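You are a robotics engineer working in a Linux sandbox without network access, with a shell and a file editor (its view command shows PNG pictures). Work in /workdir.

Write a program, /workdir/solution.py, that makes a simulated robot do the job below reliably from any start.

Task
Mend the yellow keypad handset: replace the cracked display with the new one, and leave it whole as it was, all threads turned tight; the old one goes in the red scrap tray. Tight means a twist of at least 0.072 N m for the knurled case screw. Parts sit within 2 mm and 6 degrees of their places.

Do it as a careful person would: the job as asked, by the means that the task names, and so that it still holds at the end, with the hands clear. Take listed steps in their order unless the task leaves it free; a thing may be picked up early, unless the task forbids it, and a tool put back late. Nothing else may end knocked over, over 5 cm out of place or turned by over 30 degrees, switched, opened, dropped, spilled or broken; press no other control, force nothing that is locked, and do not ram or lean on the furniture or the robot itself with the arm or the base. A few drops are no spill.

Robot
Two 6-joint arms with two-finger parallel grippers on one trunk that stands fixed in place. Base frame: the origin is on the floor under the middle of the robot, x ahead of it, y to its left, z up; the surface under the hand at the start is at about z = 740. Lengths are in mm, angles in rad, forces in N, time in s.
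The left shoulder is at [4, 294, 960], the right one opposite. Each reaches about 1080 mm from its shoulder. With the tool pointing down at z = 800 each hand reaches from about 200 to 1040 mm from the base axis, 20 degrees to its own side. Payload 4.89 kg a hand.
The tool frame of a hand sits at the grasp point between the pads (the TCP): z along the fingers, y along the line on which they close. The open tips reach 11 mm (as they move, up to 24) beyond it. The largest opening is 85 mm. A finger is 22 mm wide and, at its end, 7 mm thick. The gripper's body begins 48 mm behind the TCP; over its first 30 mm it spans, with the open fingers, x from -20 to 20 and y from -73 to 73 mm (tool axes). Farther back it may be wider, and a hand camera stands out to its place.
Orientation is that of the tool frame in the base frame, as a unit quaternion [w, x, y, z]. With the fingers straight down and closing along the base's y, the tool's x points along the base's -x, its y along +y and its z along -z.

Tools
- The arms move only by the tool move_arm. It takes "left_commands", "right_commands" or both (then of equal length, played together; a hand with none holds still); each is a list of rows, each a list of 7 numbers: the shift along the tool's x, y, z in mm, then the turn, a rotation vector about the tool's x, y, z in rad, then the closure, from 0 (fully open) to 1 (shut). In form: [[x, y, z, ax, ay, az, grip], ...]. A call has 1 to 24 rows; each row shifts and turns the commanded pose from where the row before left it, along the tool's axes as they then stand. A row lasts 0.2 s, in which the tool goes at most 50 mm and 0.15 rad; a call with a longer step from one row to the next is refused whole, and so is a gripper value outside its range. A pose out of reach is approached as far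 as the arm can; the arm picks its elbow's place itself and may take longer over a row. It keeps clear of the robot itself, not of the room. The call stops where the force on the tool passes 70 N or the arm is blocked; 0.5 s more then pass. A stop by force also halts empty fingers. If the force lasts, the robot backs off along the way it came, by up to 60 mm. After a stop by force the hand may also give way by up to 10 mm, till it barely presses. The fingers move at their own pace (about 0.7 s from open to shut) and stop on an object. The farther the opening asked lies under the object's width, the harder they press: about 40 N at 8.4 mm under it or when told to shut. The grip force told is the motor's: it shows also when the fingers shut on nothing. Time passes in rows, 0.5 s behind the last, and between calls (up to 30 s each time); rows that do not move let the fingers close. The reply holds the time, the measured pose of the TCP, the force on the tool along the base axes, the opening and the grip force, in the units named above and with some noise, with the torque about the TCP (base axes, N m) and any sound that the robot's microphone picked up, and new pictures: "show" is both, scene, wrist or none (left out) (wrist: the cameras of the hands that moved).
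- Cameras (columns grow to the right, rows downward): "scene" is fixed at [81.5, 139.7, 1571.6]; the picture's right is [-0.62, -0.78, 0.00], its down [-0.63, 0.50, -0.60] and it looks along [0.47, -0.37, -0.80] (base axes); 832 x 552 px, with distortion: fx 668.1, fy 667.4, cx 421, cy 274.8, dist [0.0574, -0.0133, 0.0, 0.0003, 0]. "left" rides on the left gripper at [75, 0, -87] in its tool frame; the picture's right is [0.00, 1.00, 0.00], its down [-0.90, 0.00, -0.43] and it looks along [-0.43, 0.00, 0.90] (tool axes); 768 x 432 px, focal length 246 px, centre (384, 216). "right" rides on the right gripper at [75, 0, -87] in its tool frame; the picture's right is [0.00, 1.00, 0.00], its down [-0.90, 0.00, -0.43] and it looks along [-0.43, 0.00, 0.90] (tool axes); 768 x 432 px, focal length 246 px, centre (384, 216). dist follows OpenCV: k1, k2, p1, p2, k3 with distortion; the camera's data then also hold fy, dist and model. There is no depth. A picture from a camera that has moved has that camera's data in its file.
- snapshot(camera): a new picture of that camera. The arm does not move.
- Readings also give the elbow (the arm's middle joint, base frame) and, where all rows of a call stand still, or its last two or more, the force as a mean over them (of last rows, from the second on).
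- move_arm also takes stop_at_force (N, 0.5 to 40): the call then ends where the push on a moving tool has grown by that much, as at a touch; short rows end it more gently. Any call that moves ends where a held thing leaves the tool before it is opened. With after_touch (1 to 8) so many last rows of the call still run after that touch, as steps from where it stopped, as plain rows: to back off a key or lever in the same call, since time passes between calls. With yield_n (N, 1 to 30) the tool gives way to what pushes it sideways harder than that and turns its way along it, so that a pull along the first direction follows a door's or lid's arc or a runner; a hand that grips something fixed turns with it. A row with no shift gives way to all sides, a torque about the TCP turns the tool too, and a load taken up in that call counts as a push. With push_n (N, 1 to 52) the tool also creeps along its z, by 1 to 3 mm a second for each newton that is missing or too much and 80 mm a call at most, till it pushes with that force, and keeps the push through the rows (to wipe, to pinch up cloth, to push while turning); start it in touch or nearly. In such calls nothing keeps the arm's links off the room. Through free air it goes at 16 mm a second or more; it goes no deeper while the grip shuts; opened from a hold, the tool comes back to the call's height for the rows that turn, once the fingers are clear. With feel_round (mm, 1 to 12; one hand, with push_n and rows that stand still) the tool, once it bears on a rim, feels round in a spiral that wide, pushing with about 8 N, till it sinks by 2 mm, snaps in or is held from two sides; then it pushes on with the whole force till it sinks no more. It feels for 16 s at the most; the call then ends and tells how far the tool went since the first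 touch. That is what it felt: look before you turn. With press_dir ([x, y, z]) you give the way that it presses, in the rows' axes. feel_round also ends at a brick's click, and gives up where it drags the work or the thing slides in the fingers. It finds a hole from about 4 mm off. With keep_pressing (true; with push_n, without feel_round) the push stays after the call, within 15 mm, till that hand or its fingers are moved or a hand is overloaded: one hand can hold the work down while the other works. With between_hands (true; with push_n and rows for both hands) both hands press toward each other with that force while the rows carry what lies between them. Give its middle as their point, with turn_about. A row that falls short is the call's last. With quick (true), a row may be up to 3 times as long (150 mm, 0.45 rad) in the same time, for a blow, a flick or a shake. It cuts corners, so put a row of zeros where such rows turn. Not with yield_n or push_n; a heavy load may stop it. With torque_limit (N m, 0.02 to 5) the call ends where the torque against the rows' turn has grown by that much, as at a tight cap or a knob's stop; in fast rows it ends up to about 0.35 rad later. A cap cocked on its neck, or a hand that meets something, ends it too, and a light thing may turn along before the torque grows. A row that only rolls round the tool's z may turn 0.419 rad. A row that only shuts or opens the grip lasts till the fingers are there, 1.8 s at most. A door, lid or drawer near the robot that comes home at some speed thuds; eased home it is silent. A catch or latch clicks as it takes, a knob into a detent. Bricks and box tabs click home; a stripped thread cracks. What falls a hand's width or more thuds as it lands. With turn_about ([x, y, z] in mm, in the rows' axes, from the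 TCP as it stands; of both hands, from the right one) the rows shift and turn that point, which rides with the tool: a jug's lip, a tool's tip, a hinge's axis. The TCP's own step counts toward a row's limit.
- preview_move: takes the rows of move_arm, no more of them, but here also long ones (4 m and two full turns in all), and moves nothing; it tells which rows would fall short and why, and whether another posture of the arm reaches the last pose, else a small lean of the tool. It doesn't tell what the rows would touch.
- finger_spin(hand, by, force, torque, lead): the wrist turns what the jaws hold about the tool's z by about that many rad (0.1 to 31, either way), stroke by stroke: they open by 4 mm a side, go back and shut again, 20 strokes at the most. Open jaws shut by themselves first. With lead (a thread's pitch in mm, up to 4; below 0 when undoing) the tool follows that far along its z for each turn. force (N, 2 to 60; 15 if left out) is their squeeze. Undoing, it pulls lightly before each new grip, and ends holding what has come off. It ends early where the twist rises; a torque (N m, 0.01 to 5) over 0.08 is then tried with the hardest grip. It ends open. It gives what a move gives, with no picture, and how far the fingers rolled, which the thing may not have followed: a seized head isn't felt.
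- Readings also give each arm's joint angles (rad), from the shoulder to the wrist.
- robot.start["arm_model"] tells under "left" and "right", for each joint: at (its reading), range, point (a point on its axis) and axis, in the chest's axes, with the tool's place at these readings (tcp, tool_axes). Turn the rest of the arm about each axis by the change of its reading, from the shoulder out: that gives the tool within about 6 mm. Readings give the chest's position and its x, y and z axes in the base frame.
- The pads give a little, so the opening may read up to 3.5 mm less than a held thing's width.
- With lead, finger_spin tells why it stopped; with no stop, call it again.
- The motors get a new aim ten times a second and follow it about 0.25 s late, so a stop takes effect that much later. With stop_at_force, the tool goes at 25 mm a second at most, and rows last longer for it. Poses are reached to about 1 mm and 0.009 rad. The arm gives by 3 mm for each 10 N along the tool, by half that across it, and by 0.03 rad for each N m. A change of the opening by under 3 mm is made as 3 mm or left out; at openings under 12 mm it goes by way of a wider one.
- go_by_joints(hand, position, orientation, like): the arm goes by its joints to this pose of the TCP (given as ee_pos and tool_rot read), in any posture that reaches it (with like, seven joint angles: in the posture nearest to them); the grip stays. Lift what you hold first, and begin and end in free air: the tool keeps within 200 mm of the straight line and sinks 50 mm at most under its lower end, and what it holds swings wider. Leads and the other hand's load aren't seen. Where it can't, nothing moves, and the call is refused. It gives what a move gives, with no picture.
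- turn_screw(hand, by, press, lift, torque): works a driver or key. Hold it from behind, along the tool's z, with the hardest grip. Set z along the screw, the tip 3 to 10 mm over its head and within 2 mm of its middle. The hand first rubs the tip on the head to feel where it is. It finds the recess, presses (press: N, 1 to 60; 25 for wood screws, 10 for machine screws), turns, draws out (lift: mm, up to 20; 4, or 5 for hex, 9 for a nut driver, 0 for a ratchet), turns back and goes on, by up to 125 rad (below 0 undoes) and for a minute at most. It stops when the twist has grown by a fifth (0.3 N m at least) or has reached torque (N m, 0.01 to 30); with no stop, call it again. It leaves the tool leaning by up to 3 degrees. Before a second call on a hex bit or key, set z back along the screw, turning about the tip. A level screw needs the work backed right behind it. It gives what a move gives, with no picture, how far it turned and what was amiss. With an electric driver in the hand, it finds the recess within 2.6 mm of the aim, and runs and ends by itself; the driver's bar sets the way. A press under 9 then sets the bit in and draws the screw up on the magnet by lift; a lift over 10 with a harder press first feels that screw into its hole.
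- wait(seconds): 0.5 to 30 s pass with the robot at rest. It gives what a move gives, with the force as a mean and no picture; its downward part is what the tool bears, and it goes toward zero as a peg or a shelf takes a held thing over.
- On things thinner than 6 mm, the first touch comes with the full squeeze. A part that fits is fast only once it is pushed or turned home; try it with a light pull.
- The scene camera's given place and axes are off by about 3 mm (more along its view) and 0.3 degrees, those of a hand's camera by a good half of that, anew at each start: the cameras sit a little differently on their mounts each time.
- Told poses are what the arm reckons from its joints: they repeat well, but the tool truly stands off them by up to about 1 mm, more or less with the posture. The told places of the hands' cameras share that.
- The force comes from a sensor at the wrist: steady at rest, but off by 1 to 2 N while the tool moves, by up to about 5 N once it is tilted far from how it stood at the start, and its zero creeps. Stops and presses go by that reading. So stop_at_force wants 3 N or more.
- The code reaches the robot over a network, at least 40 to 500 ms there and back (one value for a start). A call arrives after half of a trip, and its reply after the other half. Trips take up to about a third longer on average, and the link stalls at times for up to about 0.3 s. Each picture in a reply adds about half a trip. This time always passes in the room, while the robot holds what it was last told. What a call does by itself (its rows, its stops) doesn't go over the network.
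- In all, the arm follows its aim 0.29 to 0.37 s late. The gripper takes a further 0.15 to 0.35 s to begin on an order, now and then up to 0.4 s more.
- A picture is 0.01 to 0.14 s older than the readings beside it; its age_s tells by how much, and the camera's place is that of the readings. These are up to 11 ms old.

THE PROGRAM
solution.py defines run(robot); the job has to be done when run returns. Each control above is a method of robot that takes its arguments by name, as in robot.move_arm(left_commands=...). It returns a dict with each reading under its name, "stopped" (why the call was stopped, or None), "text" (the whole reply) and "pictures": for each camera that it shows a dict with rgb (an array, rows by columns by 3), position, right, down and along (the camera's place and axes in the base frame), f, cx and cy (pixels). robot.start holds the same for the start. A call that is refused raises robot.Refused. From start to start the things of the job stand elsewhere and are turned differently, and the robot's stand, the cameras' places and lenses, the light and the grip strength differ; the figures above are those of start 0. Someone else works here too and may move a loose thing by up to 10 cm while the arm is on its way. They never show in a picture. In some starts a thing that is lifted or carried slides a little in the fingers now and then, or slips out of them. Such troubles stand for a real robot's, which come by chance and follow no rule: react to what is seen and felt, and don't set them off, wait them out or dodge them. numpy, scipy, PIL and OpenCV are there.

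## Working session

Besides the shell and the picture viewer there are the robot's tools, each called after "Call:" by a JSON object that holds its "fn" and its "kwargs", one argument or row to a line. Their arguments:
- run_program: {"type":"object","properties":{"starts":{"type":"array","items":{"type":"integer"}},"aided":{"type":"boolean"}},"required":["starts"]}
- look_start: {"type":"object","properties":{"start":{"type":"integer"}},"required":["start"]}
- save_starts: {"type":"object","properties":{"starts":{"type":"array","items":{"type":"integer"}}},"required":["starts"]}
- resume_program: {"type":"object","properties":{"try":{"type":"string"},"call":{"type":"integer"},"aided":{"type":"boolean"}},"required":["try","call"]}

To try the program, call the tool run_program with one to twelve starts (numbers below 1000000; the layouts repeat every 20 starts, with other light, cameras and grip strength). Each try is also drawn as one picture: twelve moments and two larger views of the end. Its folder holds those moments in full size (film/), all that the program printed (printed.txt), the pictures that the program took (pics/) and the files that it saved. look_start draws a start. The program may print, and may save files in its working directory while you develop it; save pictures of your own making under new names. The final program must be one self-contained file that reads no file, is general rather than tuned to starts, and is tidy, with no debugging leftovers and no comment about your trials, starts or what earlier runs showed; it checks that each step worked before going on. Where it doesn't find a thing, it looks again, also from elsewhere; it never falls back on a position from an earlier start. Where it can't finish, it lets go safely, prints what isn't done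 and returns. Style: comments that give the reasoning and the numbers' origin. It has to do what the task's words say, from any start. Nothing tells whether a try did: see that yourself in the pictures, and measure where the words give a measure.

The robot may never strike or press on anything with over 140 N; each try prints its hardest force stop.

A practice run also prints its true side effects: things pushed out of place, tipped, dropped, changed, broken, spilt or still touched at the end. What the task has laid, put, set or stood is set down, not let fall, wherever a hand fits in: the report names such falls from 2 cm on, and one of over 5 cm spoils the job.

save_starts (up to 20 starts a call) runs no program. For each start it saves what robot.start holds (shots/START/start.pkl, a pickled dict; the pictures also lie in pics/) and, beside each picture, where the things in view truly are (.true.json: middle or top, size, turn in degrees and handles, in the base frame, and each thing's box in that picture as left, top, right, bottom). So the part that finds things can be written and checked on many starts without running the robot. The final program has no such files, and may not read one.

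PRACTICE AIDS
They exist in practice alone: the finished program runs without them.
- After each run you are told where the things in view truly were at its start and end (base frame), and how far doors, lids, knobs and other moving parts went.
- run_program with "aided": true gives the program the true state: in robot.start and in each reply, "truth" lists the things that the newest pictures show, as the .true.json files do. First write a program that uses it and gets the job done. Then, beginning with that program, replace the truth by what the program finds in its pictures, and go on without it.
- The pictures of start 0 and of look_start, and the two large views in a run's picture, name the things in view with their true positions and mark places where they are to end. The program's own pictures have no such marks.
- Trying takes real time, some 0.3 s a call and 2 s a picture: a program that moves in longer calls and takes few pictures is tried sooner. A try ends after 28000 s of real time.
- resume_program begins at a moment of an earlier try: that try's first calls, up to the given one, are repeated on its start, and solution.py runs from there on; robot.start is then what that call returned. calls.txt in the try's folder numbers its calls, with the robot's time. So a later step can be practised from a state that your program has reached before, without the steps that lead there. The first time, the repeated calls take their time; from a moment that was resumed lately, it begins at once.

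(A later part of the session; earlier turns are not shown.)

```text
truly, at the start (base frame, mm): new display middle [491.0, -106.0, 754.0], turned -93.0 degrees; display retainer middle [635.0, -210.0, 765.0], turned -90.0 degrees; keypad middle [607.0, -210.0, 771.0], turned -90.0 degrees; yellow front cover middle [635.0, -210.0, 768.0], turned -90.0 degrees; knurled case screw middle [574.0, -210.0, 774.0], turned -90.0 degrees; knurled case screw middle [696.0, -210.0, 774.0], turned -90.0 degrees; cracked display middle [655.0, -210.0, 764.0], turned -90.0 degrees; red scrap tray top [675.0, -390.0, 744.0], turned -90.0 degrees; zoom camera middle [570.0, 159.0, 754.0], turned -90.0 degrees; screw block middle [535.0, -360.0, 746.0], turned -90.0 degrees; processor shield middle [515.0, 159.0, 754.0], turned -90.0 degrees; spares board middle [593.0, -50.0, 749.0], turned -93.0 degrees; wide camera middle [570.0, 211.0, 754.0], turned -90.0 degrees; module bracket middle [690.0, 159.0, 754.0], turned -90.0 degrees; vibration motor middle [515.0, 211.0, 755.0], turned -90.0 degrees; lens ring middle [625.0, 211.0, 754.0], turned -90.0 degrees
truly, at the end (base frame, mm): new display middle [655.0, -210.0, 764.0], turned -90.0 degrees; display retainer middle [635.0, -210.0, 765.0], turned -90.0 degrees; keypad middle [607.0, -210.0, 771.0], turned -90.0 degrees; yellow front cover middle [635.0, -210.0, 768.0], turned -90.0 degrees; knurled case screw middle [574.0, -210.0, 774.0], turned -49.0 degrees; knurled case screw middle [696.0, -210.0, 774.0], turned -37.0 degrees; cracked display middle [675.0, -390.0, 746.0], turned -91.0 degrees; red scrap tray top [675.0, -390.0, 744.0], turned -90.0 degrees; handset body middle [635.0, -210.0, 762.0], turned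 -90.0 degrees; repair leaflet middle [871.0, -283.0, 873.0], turned -89.0 degrees; red scrap tray middle [675.0, -390.0, 751.0], turned -90.0 degrees; spares board middle [593.0, -50.0, 749.0], turned -93.0 degrees; screw block middle [536.0, -359.0, 746.0], turned -90.0 degrees; speaker module middle [515.0, 315.0, 755.0], turned -90.0 degrees; charging port module middle [515.0, 263.0, 755.0], turned -90.0 degrees; vibration motor middle [515.0, 211.0, 755.0], turned -90.0 degrees
done: find and measure the handset
done: find spares board, screw block and scrap tray
   enter [  0.     0.   -25.71] [  0.64   0.15 -25.85] [  0.     0.   -25.14]
   enter [  0.     0.   -25.71] [  0.65   0.33 -25.77] [  0.     0.   -25.04]
done: take out the case screws
   put cover [ 0.8  -0.58  0.24  0.   -0.   -0.  ]
   put retainer [ 0.85  0.35  0.22 -0.    0.    0.  ]
done: lift off cover and retainer
   put cracked display [-0.12 -0.14 -0.    0.   -0.   -0.  ]
done: put the cracked display in the scrap tray
   put new display [-0.17  0.18  1.42 -0.    0.   -0.  ]
   sits new display [ 0.02 -0.06  0.06] [-0.74 -0.53 -5.45]
done: fit the new display
   put retainer [ 0.26  0.    0.07 -0.    0.   -0.  ]
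   sits retainer [0.24 0.15 0.31] [-2.49  0.04 -3.13]
   sits keypad [0.11 0.52 0.32] [ 0.27 -5.67 -2.61]
   sits earpiece [0.41 0.26 0.01] [ 0.03 -0.86 -0.87]
done: put back retainer, keypad and earpiece
   put cover [ 0.84 -0.13  0.19 -0.01  0.   -0.  ]
   sits cover [ 0.64 -0.1   0.04] [-1.6  -2.4  -1.21]
done: put back the cover
   enter [  0.     0.   -25.35] [  0.97   0.43 -25.28] [  0.     0.   -24.44]
lower screw: twist 0.096 N m, head +0.1 mm against before
   enter [  0.     0.   -25.65] [  0.3    0.28 -25.74] [  0.     0.   -24.94]
upper screw: twist 0.107 N m, head +0.2 mm against before
done: turn the case screws tight

start 32: the program crashed; ended at 116 s after 35 calls; force stops 3, the hardest at 97 N; side effects: kp leaflet is still touched; picture: runs/026_start32/film.png
truly, at the start (base frame, mm): new display middle [397.0, -70.0, 754.0], turned -103.0 degrees; display retainer middle [535.0, -210.0, 765.0], turned -90.0 degrees; keypad middle [507.0, -210.0, 771.0], turned -90.0 degrees; yellow front cover middle [535.0, -210.0, 768.0], turned -90.0 degrees; knurled case screw middle [474.0, -210.0, 774.0], turned -90.0 degrees; knurled case screw middle [596.0, -210.0, 774.0], turned -90.0 degrees; cracked display middle [555.0, -210.0, 764.0], turned -90.0 degrees; red scrap tray top [575.0, -390.0, 744.0], turned -90.0 degrees; spares board middle [508.0, -35.0, 749.0], turned -103.0 degrees; module bracket middle [590.0, 159.0, 754.0], turned -90.0 degrees; screw block middle [435.0, -360.0, 746.0], turned -90.0 degrees; zoom camera middle [470.0, 159.0, 754.0], turned -90.0 degrees; lens ring middle [525.0, 211.0, 754.0], turned -90.0 degrees; repair leaflet middle [789.0, -210.0, 873.0], turned -90.0 degrees; camera bezel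 middle [590.0, 237.0, 754.0], turned -90.0 degrees; handset body middle [535.0, -210.0, 762.0], turned -90.0 degrees
truly, at the end (base frame, mm): new display middle [394.0, -70.0, 754.0], turned -103.0 degrees; display retainer middle [535.0, -210.0, 765.0], turned -90.0 degrees; keypad middle [507.0, -210.0, 771.0], turned -90.0 degrees; yellow front cover middle [535.0, -210.0, 768.0], turned -90.0 degrees; knurled case screw middle [785.0, -461.0, 747.0], turned -173.0 degrees; knurled case screw middle [595.0, -210.0, 774.0], turned -90.0 degrees; cracked display middle [555.0, -210.0, 764.0], turned -90.0 degrees; red scrap tray top [575.0, -390.0, 744.0], turned -90.0 degrees; red scrap tray middle [575.0, -390.0, 751.0], turned -90.0 degrees; repair leaflet middle [771.0, -225.0, 875.0], turned -81.0 degrees; handset body middle [535.0, -210.0, 762.0], turned -90.0 degrees; screw block middle [435.0, -360.0, 746.0], turned -90.0 degrees; radio shield middle [470.0, 315.0, 754.0], turned -90.0 degrees; speaker module middle [415.0, 315.0, 755.0], turned -90.0 degrees; sim holder middle [470.0, 263.0, 754.0], turned -90.0 degrees; charging port module middle [415.0, 263.0, 755.0], turned -90.0 degrees
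done: find and measure the handset
done: find spares board, screw block and scrap tray
lower screw: stopped in row 21 (right hand): the arm was blocked (hand on something outside); the commanded pose is now the measured one
lower screw: stopped in row 4 (right hand): the force on the tool passed its limit at 97 N (the readings are from after the stop); the commanded pose is now the measured one
lower screw: stopped in row 4 (right hand): the force on the tool passed its limit at 80 N (the readings are from after the stop); the commanded pose is now the measured one
stopped: stopped in row 4 (right hand): the force on the tool passed its limit at 81 N (the readings are from after the stop); the commanded pose is now the measured one. Not done: take out the case screws; lift off cover and retainer; put the cracked display in the scrap tray; fit the new display; put back retainer, keypad and earpiece; put back the cover; turn the case screws tight
Traceback (most recent call last):
  File "solution.py", line 1103, in run
    try: _run(Spy(robot))
         ~~~~^^^^^^^^^^^^
  File "solution.py", line 1032, in run
    job.withdraw()
    ~~~~~~~~~~~~^^
  File "solution.py", line 1020, in withdraw
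    hand.to(at_height(hand.aim, max(hand.aim[2, 3], self.bench + 200))).arrive()
    ~~~~~~~~~~~~~~~~~~~~~~~~~~~~~~~~~~~~~~~~~~~~~~~~~~~~~~~~~~~~~~~~~~~~~~~~~~^^
  File "solution.py", line 466, in arrive
    self.rest().go()
    ~~~~~~~~~~~~~~^^
  File "solution.py", line 460, in go
    raise Mishap(why or 'a pose is out of reach')
<run_path>.Mishap: stopped in row 5 (right hand): the arm was blocked; the commanded pose is now the measured one

start 33: the program ran to its end; ended at 524 s after 242 calls; force stops 0; side effects: none; picture: runs/026_start33/film.png
truly, at the start (base frame, mm): new display middle [485.0, -80.0, 754.0], turned -92.0 degrees; display retainer middle [635.0, -210.0, 765.0], turned -90.0 degrees; keypad middle [607.0, -210.0, 771.0], turned -90.0 degrees; yellow front cover middle [635.0, -210.0, 768.0], turned -90.0 degrees; knurled case screw middle [574.0, -210.0, 774.0], turned -90.0 degrees; knurled case screw middle [696.0, -210.0, 774.0], turned -90.0 degrees; cracked display middle [655.0, -210.0, 764.0], turned -90.0 degrees; red scrap tray top [675.0, -390.0, 744.0], turned -90.0 degrees; spares board middle [587.0, -23.0, 749.0], turned -92.0 degrees; zoom camera middle [570.0, 159.0, 754.0], turned -90.0 degrees; processor shield middle [515.0, 159.0, 754.0], turned -90.0 degrees; module bracket middle [690.0, 159.0, 754.0], turned -90.0 degrees; wide camera middle [570.0, 211.0, 754.0], turned -90.0 degrees; vibration motor middle [515.0, 211.0, 755.0], turned -90.0 degrees; lens ring middle [625.0, 211.0, 754.0], turned -90.0 degrees; screw block middle [535.0, -360.0, 746.0], turned -90.0 degrees
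truly, at the end (base frame, mm): new display middle [655.0, -210.0, 764.0], turned -90.0 degrees; display retainer middle [635.0, -210.0, 765.0], turned -90.0 degrees; keypad middle [607.0, -210.0, 771.0], turned -90.0 degrees; yellow front cover middle [635.0, -210.0, 768.0], turned -90.0 degrees; knurled case screw middle [574.0, -210.0, 774.0], turned -19.0 degrees; knurled case screw middle [696.0, -210.0, 774.0], turned -47.0 degrees; cracked display middle [675.0, -390.0, 746.0], turned -90.0 degrees; red scrap tray top [675.0, -390.0, 744.0], turned -90.0 degrees; handset body middle [635.0, -210.0, 762.0], turned -90.0 degrees; repair leaflet middle [868.0, -152.0, 873.0], turned -86.0 degrees; red scrap tray middle [675.0, -390.0, 751.0], turned -90.0 degrees; spares board middle [587.0, -23.0, 749.0], turned -92.0 degrees; screw block middle [535.0, -360.0, 746.0], turned -90.0 degrees; speaker module middle [515.0, 315.0, 755.0], turned -90.0 degrees; charging port module middle [515.0, 263.0, 755.0], turned -90.0 degrees; vibration motor middle [515.0, 211.0, 755.0], turned -90.0 degrees
done: find and measure the handset
done: find spares board, screw block and scrap tray
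   enter [  0.     0.   -25.71] [  1.37   0.2  -26.1 ] [  0.     0.   -25.04]
   enter [  0.     0.   -25.71] [  1.79   0.38 -25.51] [  0.     0.   -24.74]
done: take out the case screws
   put cover [ 1.18 -0.18  0.44 -0.   -0.   -0.  ]
   put retainer [ 0.03  0.17 -0.28 -0.   -0.   -0.01]
done: lift off cover and retainer
   put cracked display [-0.2  -0.08  0.26  0.   -0.   -0.  ]
done: put the cracked display in the scrap tray
   put new display [ 0.33  0.16  0.92  0.    0.   -0.  ]
   sits new display [ 0.13 -0.02 -0.23] [ -0.74   5.02 -10.15]
done: fit the new display
   put retainer [-0.25 -0.01  1.15 -0.   -0.   -0.  ]
   sits retainer [-0.01 -0.27  1.67] [ -1.88 -22.29  -8.56]
retainer: it does not sit right yet
   put retainer [-0.17  0.44  0.48 -0.   -0.    0.  ]
   sits retainer [-0.2  -0.25  0.44] [ 0.19  2.43 -2.76]
   sits keypad [-0.31  0.01  0.18] [-1.7  -3.92 -4.21]
   sits earpiece [ 0.13 -0.54 -0.02] [ 0.41  0.52 -4.36]
done: put back retainer, keypad and earpiece
   put cover [ 0.4   0.52 -0.16 -0.01  0.    0.  ]
   sits cover [ 0.31 -0.05 -0.08] [-0.83 -1.06 -1.22]
done: put back the cover
   enter [  0.     0.   -25.45] [  1.16   0.33 -25.48] [  0.     0.   -24.74]
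lower screw: twist 0.099 N m, head -0.1 mm against before
   enter [  0.     0.   -26.35] [  0.77   0.42 -26.48] [  0.     0.   -25.54]
upper screw: twist 0.097 N m, head -0.0 mm against before
done: turn the case screws tight

start 34: the program ran to its end; ended at 483 s after 217 calls; force stops 0; side effects: none; picture: runs/026_start34/film.png
truly, at the start (base frame, mm): new display middle [611.0, -93.0, 754.0], turned -95.0 degrees; display retainer middle [735.0, -210.0, 765.0], turned -90.0 degrees; keypad middle [707.0, -210.0, 771.0], turned -90.0 degrees; yellow front cover middle [735.0, -210.0, 768.0], turned -90.0 degrees; knurled case screw middle [674.0, -210.0, 774.0], turned -90.0 degrees; knurled case screw middle [796.0, -210.0, 774.0], turned -90.0 degrees; cracked display middle [755.0, -210.0, 764.0], turned -90.0 degrees; red scrap tray top [775.0, -390.0, 744.0], turned -90.0 degrees; processor shield middle [615.0, 159.0, 754.0], turned -90.0 degrees; vibration motor middle [615.0, 211.0, 755.0], turned -90.0 degrees; zoom camera middle [670.0, 159.0, 754.0], turned -90.0 degrees; wide camera middle [670.0, 211.0, 754.0], turned -90.0 degrees; charging port module middle [615.0, 263.0, 755.0], turned -90.0 degrees; sim holder middle [670.0, 263.0, 754.0], turned -90.0 degrees; lens ring middle [725.0, 211.0, 754.0], turned -90.0 degrees; screw block middle [635.0, -360.0, 746.0], turned -90.0 degrees
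truly, at the end (base frame, mm): new display middle [759.0, -210.0, 765.0], turned -92.0 degrees; display retainer middle [735.0, -210.0, 766.0], turned -91.0 degrees; keypad middle [707.0, -210.0, 771.0], turned -91.0 degrees; yellow front cover middle [735.0, -210.0, 768.0], turned -90.0 degrees; knurled case screw middle [674.0, -210.0, 774.0], turned -38.0 degrees; knurled case screw middle [796.0, -210.0, 774.0], turned 99.0 degrees; cracked display middle [775.0, -390.0, 746.0], turned -90.0 degrees; red scrap tray top [775.0, -390.0, 744.0], turned -90.0 degrees; handset body middle [735.0, -210.0, 762.0], turned -90.0 degrees; repair leaflet middle [990.0, -157.0, 873.0], turned -92.0 degrees; red scrap tray middle [775.0, -390.0, 751.0], turned -90.0 degrees; spares board middle [715.0, -42.0, 749.0], turned -95.0 degrees; screw block middle [634.0, -359.0, 746.0], turned -91.0 degrees; speaker module middle [615.0, 315.0, 755.0], turned -90.0 degrees; charging port module middle [615.0, 263.0, 755.0], turned -90.0 degrees; vibration motor middle [615.0, 211.0, 755.0], turned -90.0 degrees
done: find and measure the handset
done: find spares board, screw block and scrap tray
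   enter [  0.     0.   -25.71] [ -1.01   0.59 -26.13] [  0.     0.   -25.34]
   enter [  0.     0.   -25.71] [ -1.01   0.33 -26.08] [  0.     0.   -25.34]
done: take out the case screws
   put cover [ 0.75  0.18  0.1   0.   -0.   -0.  ]
   put retainer [ 0.52 -0.1  -0.34  0.   -0.01 -0.  ]
done: lift off cover and retainer
   put cracked display [-0.14 -0.09  0.38  0.   -0.    0.  ]
done: put the cracked display in the scrap tray
   put new display [ 0.29 -0.22  1.19 -0.   -0.   -0.  ]
   sits new display [0.01 0.01 0.12] [-2.88 -0.78  4.18]
done: fit the new display
   put retainer [ 0.07  0.08 -0.23 -0.    0.   -0.  ]
   sits retainer [-0.2  -0.13  0.11] [ 1.62  1.86 -0.06]
   sits keypad [-0.4  -0.19  0.27] [-1.38 -4.16 -2.4 ]
   sits earpiece [-0.27  0.1  -0.11] [-0.23  0.68  1.22]
done: put back retainer, keypad and earpiece
   put cover [ 0.27 -0.23 -0.33 -0.   -0.   -0.  ]
   sits cover [ 0.08 -0.19 -0.14] [ 1.69 -0.    0.04]
done: put back the cover
   enter [  0.     0.   -25.45] [ -0.46   0.23 -25.52] [  0.     0.   -24.34]
lower screw: twist 0.093 N m, head -0.0 mm against before
   enter [  0.     0.   -25.35] [ -0.78   0.07 -25.65] [  0.     0.   -25.04]
upper screw: twist 0.094 N m, head +0.1 mm against before
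done: turn the case screws tight

start 35: the program ran to its end; ended at 495 s after 226 calls; force stops 0; side effects: none; picture: runs/026_start35/film.png
truly, at the start (base frame, mm): new display middle [573.0, -112.0, 754.0], turned -78.0 degrees; display retainer middle [685.0, -210.0, 765.0], turned -90.0 degrees; keypad middle [657.0, -210.0, 771.0], turned -90.0 degrees; yellow front cover middle [685.0, -210.0, 768.0], turned -90.0 degrees; knurled case screw middle [624.0, -210.0, 774.0], turned -90.0 degrees; knurled case screw middle [746.0, -210.0, 774.0], turned -90.0 degrees; cracked display middle [705.0, -210.0, 764.0], turned -90.0 degrees; red scrap tray top [725.0, -390.0, 744.0], turned -90.0 degrees; screw block middle [585.0, -360.0, 746.0], turned -90.0 degrees; processor shield middle [565.0, 159.0, 754.0], turned -90.0 degrees; zoom camera middle [620.0, 159.0, 754.0], turned -90.0 degrees; spares board middle [658.0, -32.0, 749.0], turned -78.0 degrees; vibration motor middle [565.0, 211.0, 755.0], turned -90.0 degrees; wide camera middle [620.0, 211.0, 754.0], turned -90.0 degrees; lens ring middle [675.0, 211.0, 754.0], turned -90.0 degrees; module bracket middle [740.0, 159.0, 754.0], turned -90.0 degrees
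truly, at the end (base frame, mm): new display middle [705.0, -210.0, 764.0], turned -90.0 degrees; display retainer middle [685.0, -210.0, 765.0], turned -90.0 degrees; keypad middle [657.0, -210.0, 771.0], turned -91.0 degrees; yellow front cover middle [685.0, -210.0, 768.0], turned -90.0 degrees; knurled case screw middle [624.0, -210.0, 774.0], turned 72.0 degrees; knurled case screw middle [746.0, -210.0, 774.0], turned -42.0 degrees; cracked display middle [725.0, -390.0, 746.0], turned -90.0 degrees; red scrap tray top [725.0, -390.0, 744.0], turned -90.0 degrees; handset body middle [685.0, -210.0, 762.0], turned -90.0 degrees; repair leaflet middle [939.0, -210.0, 873.0], turned -90.0 degrees; red scrap tray middle [725.0, -390.0, 751.0], turned -90.0 degrees; spares board middle [658.0, -32.0, 749.0], turned -78.0 degrees; screw block middle [585.0, -362.0, 746.0], turned -90.0 degrees; speaker module middle [565.0, 315.0, 755.0], turned -90.0 degrees; charging port module middle [565.0, 263.0, 755.0], turned -90.0 degrees; vibration motor middle [565.0, 211.0, 755.0], turned -90.0 degrees
done: find and measure the handset
done: find spares board, screw block and scrap tray
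   enter [  0.     0.   -25.71] [ -0.23  -0.26 -25.96] [  0.     0.   -25.24]
   enter [  0.     0.   -25.71] [  0.3   -0.38 -25.88] [  0.     0.   -24.84]
done: take out the case screws
   put cover [ 0.79 -0.2   0.19 -0.   -0.   -0.  ]
   put retainer [ 0.58 -0.55 -0.01  0.    0.    0.  ]
done: lift off cover and retainer
   put cracked display [-0.14 -0.24  0.17  0.    0.    0.  ]
done: put the cracked display in the scrap tray
   put new display [-0.08  0.26  1.21 -0.    0.   -0.  ]
   sits new display [ 0.22  0.04 -0.21] [-1.44 -0.66 -2.63]
done: fit the new display
   put retainer [ 0.08  0.24  0.67 -0.    0.   -0.  ]
   sits retainer [-0.01  0.11  0.38] [-2.44  1.94 -7.52]
   sits keypad [-0.17  0.56  0.16] [ -0.78  -6.41 -10.04]
   sits earpiece [ 0.07 -0.08 -0.  ] [-0.05 -0.9  -1.21]
done: put back retainer, keypad and earpiece
   put cover [ 0.72 -0.51  8.33 -0.   -0.   -0.  ]
   put cover [ 0.54  0.16 -0.25 -0.   -0.    0.  ]
   sits cover [ 0.27  0.21 -0.21] [-1.39 -2.28  4.53]
done: put back the cover
   enter [  0.     0.   -25.25] [  0.59  -0.4  -25.18] [  0.     0.   -24.54]
lower screw: twist 0.106 N m, head +0.5 mm against before
   enter [  0.     0.   -25.45] [ -0.55  -0.42 -25.67] [  0.     0.   -27.74]
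upper screw: twist 0.096 N m, head +0.0 mm against before
done: turn the case screws tight

start 36: the program ran to its end; ended at 101 s after 35 calls; force stops 4, the hardest at 98 N; side effects: none; picture: runs/026_start36/film.png
truly, at the start (base frame, mm): new display middle [428.0, -109.0, 754.0], turned -82.0 degrees; display retainer middle [535.0, -210.0, 765.0], turned -90.0 degrees; keypad middle [507.0, -210.0, 771.0], turned -90.0 degrees; yellow front cover middle [535.0, -210.0, 768.0], turned -90.0 degrees; knurled case screw middle [474.0, -210.0, 774.0], turned -90.0 degrees; knurled case screw middle [596.0, -210.0, 774.0], turned -90.0 degrees; cracked display middle [555.0, -210.0, 764.0], turned -90.0 degrees; red scrap tray top [575.0, -390.0, 744.0], turned -90.0 degrees; module bracket middle [590.0, 159.0, 754.0], turned -90.0 degrees; spares board middle [518.0, -35.0, 749.0], turned -82.0 degrees; camera bezel middle [590.0, 237.0, 754.0], turned -90.0 degrees; lens ring middle [525.0, 211.0, 754.0], turned -90.0 degrees; zoom camera middle [470.0, 159.0, 754.0], turned -90.0 degrees; screw block middle [435.0, -360.0, 746.0], turned -90.0 degrees; wide camera middle [470.0, 211.0, 754.0], turned -90.0 degrees; module parts board middle [510.0, 237.0, 748.0], turned -90.0 degrees
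truly, at the end (base frame, mm): new display middle [409.0, -108.0, 754.0], turned -84.0 degrees; display retainer middle [535.0, -210.0, 765.0], turned -90.0 degrees; keypad middle [508.0, -210.0, 771.0], turned -90.0 degrees; yellow front cover middle [535.0, -210.0, 768.0], turned -90.0 degrees; knurled case screw middle [649.0, -445.0, 747.0], turned -64.0 degrees; knurled case screw middle [596.0, -210.0, 774.0], turned -90.0 degrees; cracked display middle [555.0, -210.0, 764.0], turned -90.0 degrees; red scrap tray top [574.0, -390.0, 744.0], turned -90.0 degrees; repair leaflet middle [769.0, -225.0, 875.0], turned -79.0 degrees; red scrap tray middle [574.0, -390.0, 751.0], turned -90.0 degrees; sim holder middle [470.0, 263.0, 754.0], turned -90.0 degrees; charging port module middle [415.0, 263.0, 755.0], turned -90.0 degrees; earpiece module middle [525.0, 315.0, 754.0], turned -90.0 degrees; lens ring middle [525.0, 263.0, 754.0], turned -90.0 degrees; wide camera middle [470.0, 211.0, 754.0], turned -90.0 degrees; vibration motor middle [415.0, 211.0, 755.0], turned -90.0 degrees
done: find and measure the handset
done: find spares board, screw block and scrap tray
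lower screw: stopped in row 21 (right hand): the force on the tool passed its limit at 98 N (the readings are from after the stop); the commanded pose is now the measured one
lower screw: stopped in row 4 (right hand): the force on the tool passed its limit at 70 N (the readings are from after the stop); the commanded pose is now the measured one
lower screw: stopped in row 4 (right hand): the force on the tool passed its limit at 80 N (the readings are from after the stop); the commanded pose is now the measured one
stopped: stopped in row 4 (right hand): the force on the tool passed its limit at 77 N (the readings are from after the stop); the commanded pose is now the measured one. Not done: take out the case screws; lift off cover and retainer; put the cracked display in the scrap tray; fit the new display; put back retainer, keypad and earpiece; put back the cover; turn the case screws tight

start 37: the program ran to its end; ended at 655 s after 287 calls; force stops 0; side effects: none; picture: runs/026_start37/film.png
truly, at the start (base frame, mm): new display middle [514.0, -108.0, 754.0], turned -78.0 degrees; display retainer middle [635.0, -210.0, 765.0], turned -90.0 degrees; keypad middle [607.0, -210.0, 771.0], turned -90.0 degrees; yellow front cover middle [635.0, -210.0, 768.0], turned -90.0 degrees; knurled case screw middle [574.0, -210.0, 774.0], turned -90.0 degrees; knurled case screw middle [696.0, -210.0, 774.0], turned -90.0 degrees; cracked display middle [655.0, -210.0, 764.0], turned -90.0 degrees; red scrap tray top [675.0, -390.0, 744.0], turned -90.0 degrees; spares board middle [599.0, -29.0, 749.0], turned -78.0 degrees; zoom camera middle [570.0, 159.0, 754.0], turned -90.0 degrees; processor shield middle [515.0, 159.0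, 754.0], turned -90.0 degrees; screw block middle [535.0, -360.0, 746.0], turned -90.0 degrees; module bracket middle [690.0, 159.0, 754.0], turned -90.0 degrees; wide camera middle [570.0, 211.0, 754.0], turned -90.0 degrees; vibration motor middle [515.0, 211.0, 755.0], turned -90.0 degrees; lens ring middle [625.0, 211.0, 754.0], turned -90.0 degrees
truly, at the end (base frame, mm): new display middle [657.0, -210.0, 765.0], turned -89.0 degrees; display retainer middle [636.0, -209.0, 767.0], turned -89.0 degrees; keypad middle [607.0, -209.0, 772.0], turned -89.0 degrees; yellow front cover middle [634.0, -209.0, 769.0], turned -89.0 degrees; knurled case screw middle [574.0, -210.0, 774.0], turned 74.0 degrees; knurled case screw middle [536.0, -337.0, 753.0], turned -41.0 degrees; cracked display middle [676.0, -390.0, 746.0], turned -90.0 degrees; red scrap tray top [675.0, -390.0, 744.0], turned -90.0 degrees; screw block middle [536.0, -357.0, 746.0], turned -90.0 degrees; handset body middle [635.0, -210.0, 762.0], turned -90.0 degrees; red scrap tray middle [675.0, -390.0, 751.0], turned -90.0 degrees; speaker module middle [515.0, 315.0, 755.0], turned -90.0 degrees; charging port module middle [515.0, 263.0, 755.0], turned -90.0 degrees; vibration motor middle [515.0, 211.0, 755.0], turned -90.0 degrees; radio shield middle [570.0, 315.0, 754.0], turned -90.0 degrees; sim holder middle [570.0, 263.0, 754.0], turned -90.0 degrees
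done: find and measure the handset
done: find spares board, screw block and scrap tray
   enter [  0.     0.   -25.71] [  0.82   0.37 -25.84] [  0.     0.   -25.24]
   enter [  0.     0.   -25.71] [  1.07   0.37 -25.7 ] [  0.     0.   -24.84]
done: take out the case screws
   put cover [-0.32 -0.08 -0.12  0.    0.    0.  ]
   put retainer [ 0.5  -0.39 -0.08 -0.   -0.    0.  ]
done: lift off cover and retainer
   put cracked display [ 0.65  0.01  0.14 -0.   -0.    0.  ]
done: put the cracked display in the scrap tray
   put new display [-0.37 -0.06  0.91  0.    0.   -0.  ]
   sits new display [ 0.19 -0.08 -0.11] [ 0.63 -2.78  8.13]
done: fit the new display
   put retainer [-0.21  0.02  0.68  0.   -0.   -0.  ]
   sits retainer [-0.1  -0.24  0.39] [-0.16  4.74  0.  ]
   sits keypad [-0.27  0.02  0.21] [-0.14 -5.96  1.06]
   sits earpiece [0.22 0.03 0.06] [-0.17 -0.95  0.79]
done: put back retainer, keypad and earpiece
   put cover [-0.25  0.64  9.25  0.   -0.   -0.  ]
   put cover [ 0.04 -0.29 -0.14  0.   -0.   -0.  ]
   sits cover [-0.02 -0.45 -0.22] [-0.5   1.01 -1.33]
done: put back the cover
   enter [  0.     0.   -25.75] [  0.15   0.2  -25.71] [  0.     0.   -24.64]
lower screw: twist 0.107 N m, head +0.4 mm against before
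   enter [  0.     0.   -25.85] [  0.06   0.69 -26.  ] [  0.     0.   -28.04]
upper screw: the upper screw has slid off the wrist's axis
   enter [  1.99   0.65 -27.86] [  1.84   1.12 -28.15] [  1.99   0.65 -25.64]
   enter [  0.     0.   -26.15] [  0.71   0.67 -26.32] [  0.     0.   -28.14]
upper screw: the upper screw has slid off the wrist's axis
   enter [  1.87   0.66 -27.96] [  1.9    1.08 -28.23] [  1.87   0.66 -25.34]
   enter [  0.     0.   -25.55] [  0.38   0.15 -25.62] [  0.     0.   -27.64]
upper screw: the upper screw has slid off the wrist's axis
   enter [  1.64   0.69 -27.43] [  1.75   1.32 -27.6 ] [  1.64   0.69 -24.84]
   enter [  0.     0.   -25.95] [ -0.     0.34 -26.12] [  0.     0.   -28.24]
upper screw: the upper screw has slid off the wrist's axis
   enter [  1.8    0.73 -28.19] [  1.8    1.57 -28.49] [  1.8    0.73 -25.54]
stopped: the upper screw would not go into its hole. Not done: turn the case screws tight

start 38: the program ran to its end; ended at 487 s after 229 calls; force stops 0; side effects: none; picture: runs/026_start38/film.png
truly, at the start (base frame, mm): new display middle [525.0, -96.0, 754.0], turned -81.0 degrees; display retainer middle [635.0, -210.0, 765.0], turned -90.0 degrees; keypad middle [607.0, -210.0, 771.0], turned -90.0 degrees; yellow front cover middle [635.0, -210.0, 768.0], turned -90.0 degrees; knurled case screw middle [574.0, -210.0, 774.0], turned -90.0 degrees; knurled case screw middle [696.0, -210.0, 774.0], turned -90.0 degrees; cracked display middle [655.0, -210.0, 764.0], turned -90.0 degrees; red scrap tray top [675.0, -390.0, 744.0], turned -90.0 degrees; zoom camera middle [570.0, 159.0, 754.0], turned -90.0 degrees; processor shield middle [515.0, 159.0, 754.0], turned -90.0 degrees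; screw block middle [535.0, -360.0, 746.0], turned -90.0 degrees; wide camera middle [570.0, 211.0, 754.0], turned -90.0 degrees; vibration motor middle [515.0, 211.0, 755.0], turned -90.0 degrees; lens ring middle [625.0, 211.0, 754.0], turned -90.0 degrees; spares board middle [614.0, -21.0, 749.0], turned -81.0 degrees; module bracket middle [690.0, 159.0, 754.0], turned -90.0 degrees
truly, at the end (base frame, mm): new display middle [655.0, -210.0, 764.0], turned -90.0 degrees; display retainer middle [635.0, -210.0, 765.0], turned -90.0 degrees; keypad middle [607.0, -210.0, 771.0], turned -91.0 degrees; yellow front cover middle [635.0, -210.0, 768.0], turned -90.0 degrees; knurled case screw middle [574.0, -210.0, 774.0], turned -48.0 degrees; knurled case screw middle [696.0, -210.0, 774.0], turned -45.0 degrees; cracked display middle [676.0, -390.0, 746.0], turned -90.0 degrees; red scrap tray top [675.0, -390.0, 744.0], turned -90.0 degrees; handset body middle [635.0, -210.0, 762.0], turned -90.0 degrees; repair leaflet middle [892.0, -241.0, 873.0], turned -89.0 degrees; red scrap tray middle [675.0, -390.0, 751.0], turned -90.0 degrees; spares board middle [614.0, -21.0, 749.0], turned -81.0 degrees; screw block middle [536.0, -359.0, 746.0], turned -90.0 degrees; speaker module middle [515.0, 315.0, 755.0], turned -90.0 degrees; charging port module middle [515.0, 263.0, 755.0], turned -90.0 degrees; vibration motor middle [515.0, 211.0, 755.0], turned -90.0 degrees
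done: find and measure the handset
done: find spares board, screw block and scrap tray
   enter [  0.     0.   -25.71] [  1.3    0.23 -25.73] [  0.     0.   -25.04]
   enter [  0.     0.   -25.71] [  0.26   0.02 -25.83] [  0.     0.   -25.64]
done: take out the case screws
   put cover [ 1.01 -0.53 -0.01 -0.   -0.    0.  ]
   put retainer [ 0.08  0.14 -0.31  0.    0.   -0.  ]
done: lift off cover and retainer
   put cracked display [ 0.17  0.02 -0.11  0.    0.    0.  ]
done: put the cracked display in the scrap tray
new display: the fingers missed the new display
   put new display [ 0.31 -0.33  0.75  0.   -0.    0.  ]
   sits new display [0.17 0.   0.03] [ 0.02 -5.03  5.67]
done: fit the new display
   put retainer [ 0.18  0.02 -0.08  0.    0.    0.  ]
   sits retainer [ 0.1  -0.25  0.12] [1.3  1.62 0.28]
   sits keypad [-0.19 -0.26 -0.04] [-2.03 -2.49  0.03]
   sits earpiece [ 0.38 -0.17 -0.05] [0.01 1.04 0.18]
done: put back retainer, keypad and earpiece
   put cover [-0.05 -0.19  0.01 -0.    0.    0.  ]
   sits cover [-0.08 -0.29 -0.39] [1.46 0.4  0.46]
done: put back the cover
   enter [  0.     0.   -25.65] [  0.59   0.07 -25.75] [  0.     0.   -24.64]
lower screw: twist 0.107 N m, head -0.2 mm against before
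   enter [  0.     0.   -25.25] [ -0.06   0.19 -25.46] [  0.     0.   -24.24]
upper screw: twist 0.117 N m, head -0.2 mm against before
done: turn the case screws tight

start 39: the program ran to its end; ended at 546 s after 234 calls; force stops 0; side effects: none; picture: runs/026_start39/film.png
truly, at the start (base frame, mm): new display middle [551.0, -115.0, 754.0], turned -92.0 degrees; display retainer middle [685.0, -260.0, 765.0], turned -90.0 degrees; keypad middle [657.0, -260.0, 771.0], turned -90.0 degrees; yellow front cover middle [685.0, -260.0, 768.0], turned -90.0 degrees; knurled case screw middle [624.0, -260.0, 774.0], turned -90.0 degrees; knurled case screw middle [746.0, -260.0, 774.0], turned -90.0 degrees; cracked display middle [705.0, -260.0, 764.0], turned -90.0 degrees; red scrap tray top [725.0, -440.0, 744.0], turned -90.0 degrees; processor shield middle [565.0, 109.0, 754.0], turned -90.0 degrees; zoom camera middle [620.0, 109.0, 754.0], turned -90.0 degrees; vibration motor middle [565.0, 161.0, 755.0], turned -90.0 degrees; wide camera middle [620.0, 161.0, 754.0], turned -90.0 degrees; screw block middle [585.0, -410.0, 746.0], turned -90.0 degrees; charging port module middle [565.0, 213.0, 755.0], turned -90.0 degrees; lens ring middle [675.0, 161.0, 754.0], turned -90.0 degrees; sim holder middle [620.0, 213.0, 754.0], turned -90.0 degrees
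truly, at the end (base frame, mm): new display middle [705.0, -260.0, 764.0], turned -90.0 degrees; display retainer middle [685.0, -260.0, 765.0], turned -90.0 degrees; keypad middle [656.0, -260.0, 771.0], turned -90.0 degrees; yellow front cover middle [684.0, -260.0, 768.0], turned -90.0 degrees; knurled case screw middle [624.0, -260.0, 774.0], turned -41.0 degrees; knurled case screw middle [746.0, -260.0, 774.0], turned -40.0 degrees; cracked display middle [725.0, -440.0, 746.0], turned -91.0 degrees; red scrap tray top [725.0, -440.0, 744.0], turned -90.0 degrees; handset body middle [685.0, -260.0, 762.0], turned -90.0 degrees; repair leaflet middle [938.0, -221.0, 873.0], turned -93.0 degrees; red scrap tray middle [725.0, -440.0, 751.0], turned -90.0 degrees; screw block middle [584.0, -410.0, 746.0], turned -91.0 degrees; spares board middle [653.0, -58.0, 749.0], turned -92.0 degrees; speaker module middle [565.0, 265.0, 755.0], turned -90.0 degrees; charging port module middle [565.0, 213.0, 755.0], turned -90.0 degrees; radio shield middle [620.0, 265.0, 754.0], turned -90.0 degrees
done: find and measure the handset
done: find spares board, screw block and scrap tray
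   enter [  0.     0.   -25.71] [ -0.71  -0.28 -26.02] [  0.     0.   -24.94]
   enter [  0.     0.   -25.71] [ -0.26  -0.4  -25.94] [  0.     0.   -24.74]
done: take out the case screws
   put cover [ 0.77  0.16  0.33 -0.    0.   -0.  ]
   put retainer [-0.28 -0.38 -0.07 -0.    0.   -0.  ]
done: lift off cover and retainer
   put cracked display [-0.48 -0.19 -0.12  0.    0.    0.  ]
done: put the cracked display in the scrap tray
   put new display [-0.01  0.17  1.93 -0.   -0.   -0.  ]
   sits new display [-0.4   0.25  0.63] [ -0.8  -14.25  -0.15]
done: fit the new display
   put retainer [ 0.52 -0.14  2.56 -0.   -0.   -0.  ]
   put retainer [ 0.68  0.33  0.43 -0.    0.   -0.  ]
   sits retainer [0.22 0.03 0.19] [-3.1   1.99 -7.29]
   sits keypad [-0.09  0.53  0.2 ] [-0.46 -4.76 -9.02]
   sits earpiece [ 0.35 -0.55 -0.03] [ 0.08  0.83 -1.28]
done: put back retainer, keypad and earpiece
   put cover [ 0.3   0.31  0.19 -0.    0.   -0.01]
   sits cover [-0.02  0.63 -0.01] [-1.4  -0.81 -2.74]
done: put back the cover
   enter [  0.     0.   -25.85] [ -0.05  -0.39 -25.8 ] [  0.     0.   -24.84]
lower screw: twist 0.096 N m, head +0.1 mm against before
   enter [  0.     0.   -25.45] [ -0.15  -0.3  -25.68] [  0.     0.   -24.74]
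upper screw: twist 0.101 N m, head +0.1 mm against before
done: turn the case screws tight
```

```bash
cd /workdir && cut -c1-260 runs/026_start32/debug.txt | grep -v '^      fit' | head -60
```

```text
==== step 0 at call 0
#1 t=3.2 find_handset n=11 [449.90 299.70 1059.70 | -2 -2 0] F=[-0.4, -1.2, -0.7] Tz=-0.01 w=85.2 ff=0.0 q7=-0.037 
#2 t=6.1 survey<find_handset n=8 [609.90 -229.90 1059.80 | 2 0 -2] F=[-0.6, -0.5, 0.3] Tz=0.01 w=85.2 ff=0.0 q7=0.101 
#3 PIC look<look<survey<find_handset
      truth: new display 397,-70,752 y-13 t0; lay retainer 535,-210,762 y0 t0; keypad 507,-210,767 y0 t0;  front cover 535,-210,762 y0 t0; d case screw 474,-210,768 y0 t0; d case screw 596,-210,768 y0 t0; cked display 555,-210,762 y0 t0; handset body 535,-210,
#4 t=12.1 gauge<find_handset n=11 [532.60 -211.90 812.60 | 0 -0 1569] F=[-0.3, -0.2, 0.2] Tz=0.01 w=85.2 ff=0.0 q7=-1.417 
#5 PIC look<look<gauge<find_handset
      truth: new display 397,-70,752 y-13 t0; lay retainer 535,-210,762 y0 t0; keypad 507,-210,767 y0 t0; iece capsule 582,-210,767 y0 t0;  front cover 535,-210,762 y0 t0; d case screw 474,-210,768 y0 t0; d case screw 596,-210,768 y0 t0; cked display 555,-210,
#6 t=16.1 gauge<find_handset n=10 [533.50 -211.30 811.90 | 4 2 -1569] F=[-0.4, -0.4, 0.1] Tz=0.0 w=85.2 ff=0.0 q7=1.721 
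#7 PIC look<look<gauge<find_handset
      truth: new display 397,-70,752 y-13 t0; lay retainer 535,-210,762 y0 t0; keypad 507,-210,767 y0 t0; iece capsule 582,-210,767 y0 t0;  front cover 535,-210,762 y0 t0; d case screw 474,-210,768 y0 t0; d case screw 596,-210,768 y0 t0; cked display 555,-210,
#8 t=19.2 gauge<find_handset n=6 [533.30 -211.30 811.90 | 2 -0 0] F=[0.0, -0.2, 0.5] Tz=0.01 w=85.2 ff=0.1 q7=0.152 
#9 PIC look<look<gauge<find_handset
      truth: new display 397,-70,752 y-13 t0; lay retainer 535,-210,762 y0 t0; keypad 507,-210,767 y0 t0; iece capsule 582,-210,767 y0 t0;  front cover 535,-210,762 y0 t0; d case screw 474,-210,768 y0 t0; d case screw 596,-210,768 y0 t0; cked display 555,-210,
      calibrate mount [-0.01 0.22 -0.70 | -2 4 1] at [533.02 -208.75 761.33 | -2 0 5] q=0.89
#10 t=23.4 feel_height<gauge<find_handset n=5 [472.00 -209.40 808.90 | 2 0 -2] F=[-0.1, -0.1, 0.2] Tz=0.0 w=0.0 ff=21.4 q7=0.178 
#11 t=25.9 lower<feel_height<gauge<find_handset n=8 [472.10 -209.20 803.60 | 2 -0 0] F=[-0.2, 0.2, 1.1] Tz=0.0 w=0.0 ff=21.1 q7=0.178 ['stopped in row 7 (right hand): the force on the tool changed by as much as was asked; the commanded pose now l']
#12 t=27.6 press<feel_height<gauge<find_handset n=3 [472.10 -209.20 803.60 | 2 0 -2] F=[-0.65, -0.07, 3.14] Tz=0.01 w=0.0 ff=21.7 q7=0.178 
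      calibrate mount [-0.01 0.03 -0.28 | -2 4 2] at [533.02 -208.75 760.86 | -2 0 5] q=0.89
>>> done: find and measure the handset
#13 t=29.2  n=1 [472.00 -209.30 811.80 | 2 0 -2] F=[0.1, 0.2, -0.2] Tz=0.0 w=0.0 ff=21.4 q7=0.178 
==== step 1 at call 13
#14 t=33.0 survey<find_fixtures n=9 [610.00 -230.10 1060.30 | -2 0 -2] F=[-0.5, 0.0, -0.1] Tz=-0.01 w=85.2 ff=0.1 q7=0.101 
#15 PIC look<look<survey<find_fixtures
      truth: new display 397,-70,752 y-13 t0; lay retainer 535,-210,762 y0 t0; keypad 507,-210,767 y0 t0;  front cover 535,-210,762 y0 t0; d case screw 474,-210,768 y0 t0; d case screw 596,-210,768 y0 t0; cked display 555,-210,762 y0 t0; handset body 535,-210,
>>> done: find spares board, screw block and scrap tray
==== step 2 at call 15
#16 t=39.7 unscrew<take_out_screws n=11 [471.60 -209.20 810.30 | -2 -2 -2] F=[-0.2, 0.2, 0.5] Tz=0.0 w=22.4 ff=0.0 q7=0.182 
#17 PIC look<look<unscrew<take_out_screws
      truth: new display 397,-70,752 y-13 t0; lay retainer 535,-210,762 y0 t0; keypad 507,-210,767 y0 t0; iece capsule 582,-210,767 y0 t0;  front cover 535,-210,762 y0 t0; d case screw 474,-210,768 y0 t0; d case screw 596,-210,768 y0 t0; cked display 555,-210,
#18 t=44.2 unscrew<take_out_screws n=13 [472.00 -209.40 798.00 | -0 3 -2761] F=[-0.11, 0.04, 0.57] Tz=0.01 w=22.4 ff=0.1 q7=2.939 
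#19 t=49.1 unscrew<take_out_screws n=16 [471.60 -209.20 798.70 | 6 6 3130] F=[-2.6, 0.7, 3.6] Tz=-0.01 w=13.6 ff=39.7 q7=-2.948 
#20 t=54.5 unscrew<take_out_screws n=17 [472.70 -209.70 798.90 | 6 -3 -2775] F=[-0.3, -0.1, 0.4] Tz=0.0 w=22.4 ff=0.1 q7=2.953 
#21 t=59.2 unscrew<take_out_screws n=16 [472.10 -209.30 799.20 | 3 6 3130] F=[0.3, -0.5, 3.7] Tz=-0.01 w=13.6 ff=40.2 q7=-2.95 
#22 t=64.0 unscrew<take_out_screws n=17 [472.00 -209.40 799.10 | 6 -3 -2772] F=[-0.2, -0.1, 0.0] Tz=0.0 w=22.4 ff=0.1 q7=2.951 
#23 t=69.0 unscrew<take_out_screws n=16 [472.10 -209.20 799.70 | 3 9 3136] F=[-0.4, -0.2, 4.8] Tz=-0.01 w=13.6 ff=39.6 q7=-2.951 
#24 t=73.9 unscrew<take_out_screws n=17 [472.50 -209.70 799.70 | 3 0 -2772] F=[0.0, -0.1, 0.1] Tz=0.0 w=22.4 ff=0.1 q7=2.95 
#25 t=78.7 unscrew<take_out_screws n=16 [472.40 -209.00 800.30 | 3 9 3134] F=[0.3, -0.2, 2.5] Tz=0.0 w=13.6 ff=39.9 q7=-2.951 
#26 t=83.7 unscrew<take_out_screws n=17 [472.10 -209.10 800.00 | 6 -3 -2770] F=[-0.3, 0.1, 0.4] Tz=0.01 w=21.9 ff=0.0 q7=2.951 
#27 t=88.5 unscrew<take_out_screws n=16 [472.20 -209.00 800.60 | 6 6 3132] F=[-0.6, -0.1, 2.8] Tz=-0.01 w=13.6 ff=39.4 q7=-2.95 
#28 t=93.6 unscrew<take_out_screws n=17 [471.90 -209.20 800.40 | 3 -0 -2770] F=[-0.2, 0.5, 0.0] Tz=0.0 w=21.9 ff=0.0 q7=2.95 
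#29 t=98.6 unscrew<take_out_screws n=16 [472.20 -209.00 800.60 | 0 -3 3130] F=[-0.1, 0.5, 0.0] Tz=0.01 w=13.6 ff=39.6 q7=-2.951 
#30 t=100.9 unscrew<take_out_screws n=5 [472.30 -208.90 804.40 | 0 -0 3130] F=[-0.35, 0.09, -0.19] Tz=0.0 w=13.6 ff=39.4 q7=-2.95 
#31 t=106.2 bring<enter<park n=21 [717.60 -415.80 813.60 | 32 53 1146] F=[-11.1, -1.2, 1.7] Tz=-0.02 w=13.6 ff=40.1 q7=-1.34 ['the right forearm leant on something, up to 34 N', 'stops so far: 1', 'stopped in row 21 (right hand): the arm was blocked (hand on s
>>> lower screw: stopped in row 21 (right hand): the arm was blocked (hand on something outside); the commanded pose is now the measured one
#32 t=108.1 bring<enter<park n=4 [717.90 -417.70 813.60 | 32 66 1144] F=[-11.2, -0.8, 13.1] Tz=-0.01 w=13.6 ff=39.7 q7=-1.339 ['the right forearm leant on something, up to 79 N', 'hardest press of base, trunk or arm so far: 75 N', 'stops so far: 2, the hardest
>>> lower screw: stopped in row 4 (right hand): the force on the tool passed its limit at 97 N (the readings are from after the stop); the commanded pose is now the measured one
#33 t=109.9 bring<enter<park n=4 [718.10 -417.70 814.10 | 32 70 1144] F=[-16.4, 0.6, 3.7] Tz=0.02 w=13.6 ff=39.7 q7=-1.337 ['the right forearm leant on something, up to 59 N', 'hardest press of base, trunk or arm so far: 75 N', 'stops so far: 3, the hardest at
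>>> lower screw: stopped in row 4 (right hand): the force on the tool passed its limit at 80 N (the readings are from after the stop); the commanded pose is now the measured one
#34 t=112.6 park<take_out_screws n=4 [720.70 -420.90 816.90 | -6 27 1139] F=[-1.6, -1.9, 0.5] Tz=-0.02 w=20.4 ff=0.7 q7=-1.335 ['the right forearm leant on something, up to 38 N', 'hardest press of base, trunk or arm so far: 75 N', 'stops so far: 4, the hardes
>>> stopped: stopped in row 4 (right hand): the force on the tool passed its limit at 81 N (the readings are from after the stop); the commanded pose is now the measured one. Not done: take out the case screws; lift off cover and retainer; put the cracked disp
#35 t=115.9 withdraw n=7 [721.00 -419.80 832.20 | 2 36 1139] F=[-2.2, -0.4, 0.8] Tz=-0.01 w=31.6 ff=0.0 q7=-1.337 ['the right forearm leant on something, up to 29 N', 'hardest press of base, trunk or arm so far: 75 N', 'stops so far: 5, the hardest at 97 N', '
Traceback (most recent call last):
  File "solution.py", line 1103, in run
    try: _run(Spy(robot))
         ~~~~^^^^^^^^^^^^
  File "solution.py", line 1032, in run
    job.withdraw()
    ~~~~~~~~~~~~^^
  File "solution.py", line 1020, in withdraw
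```

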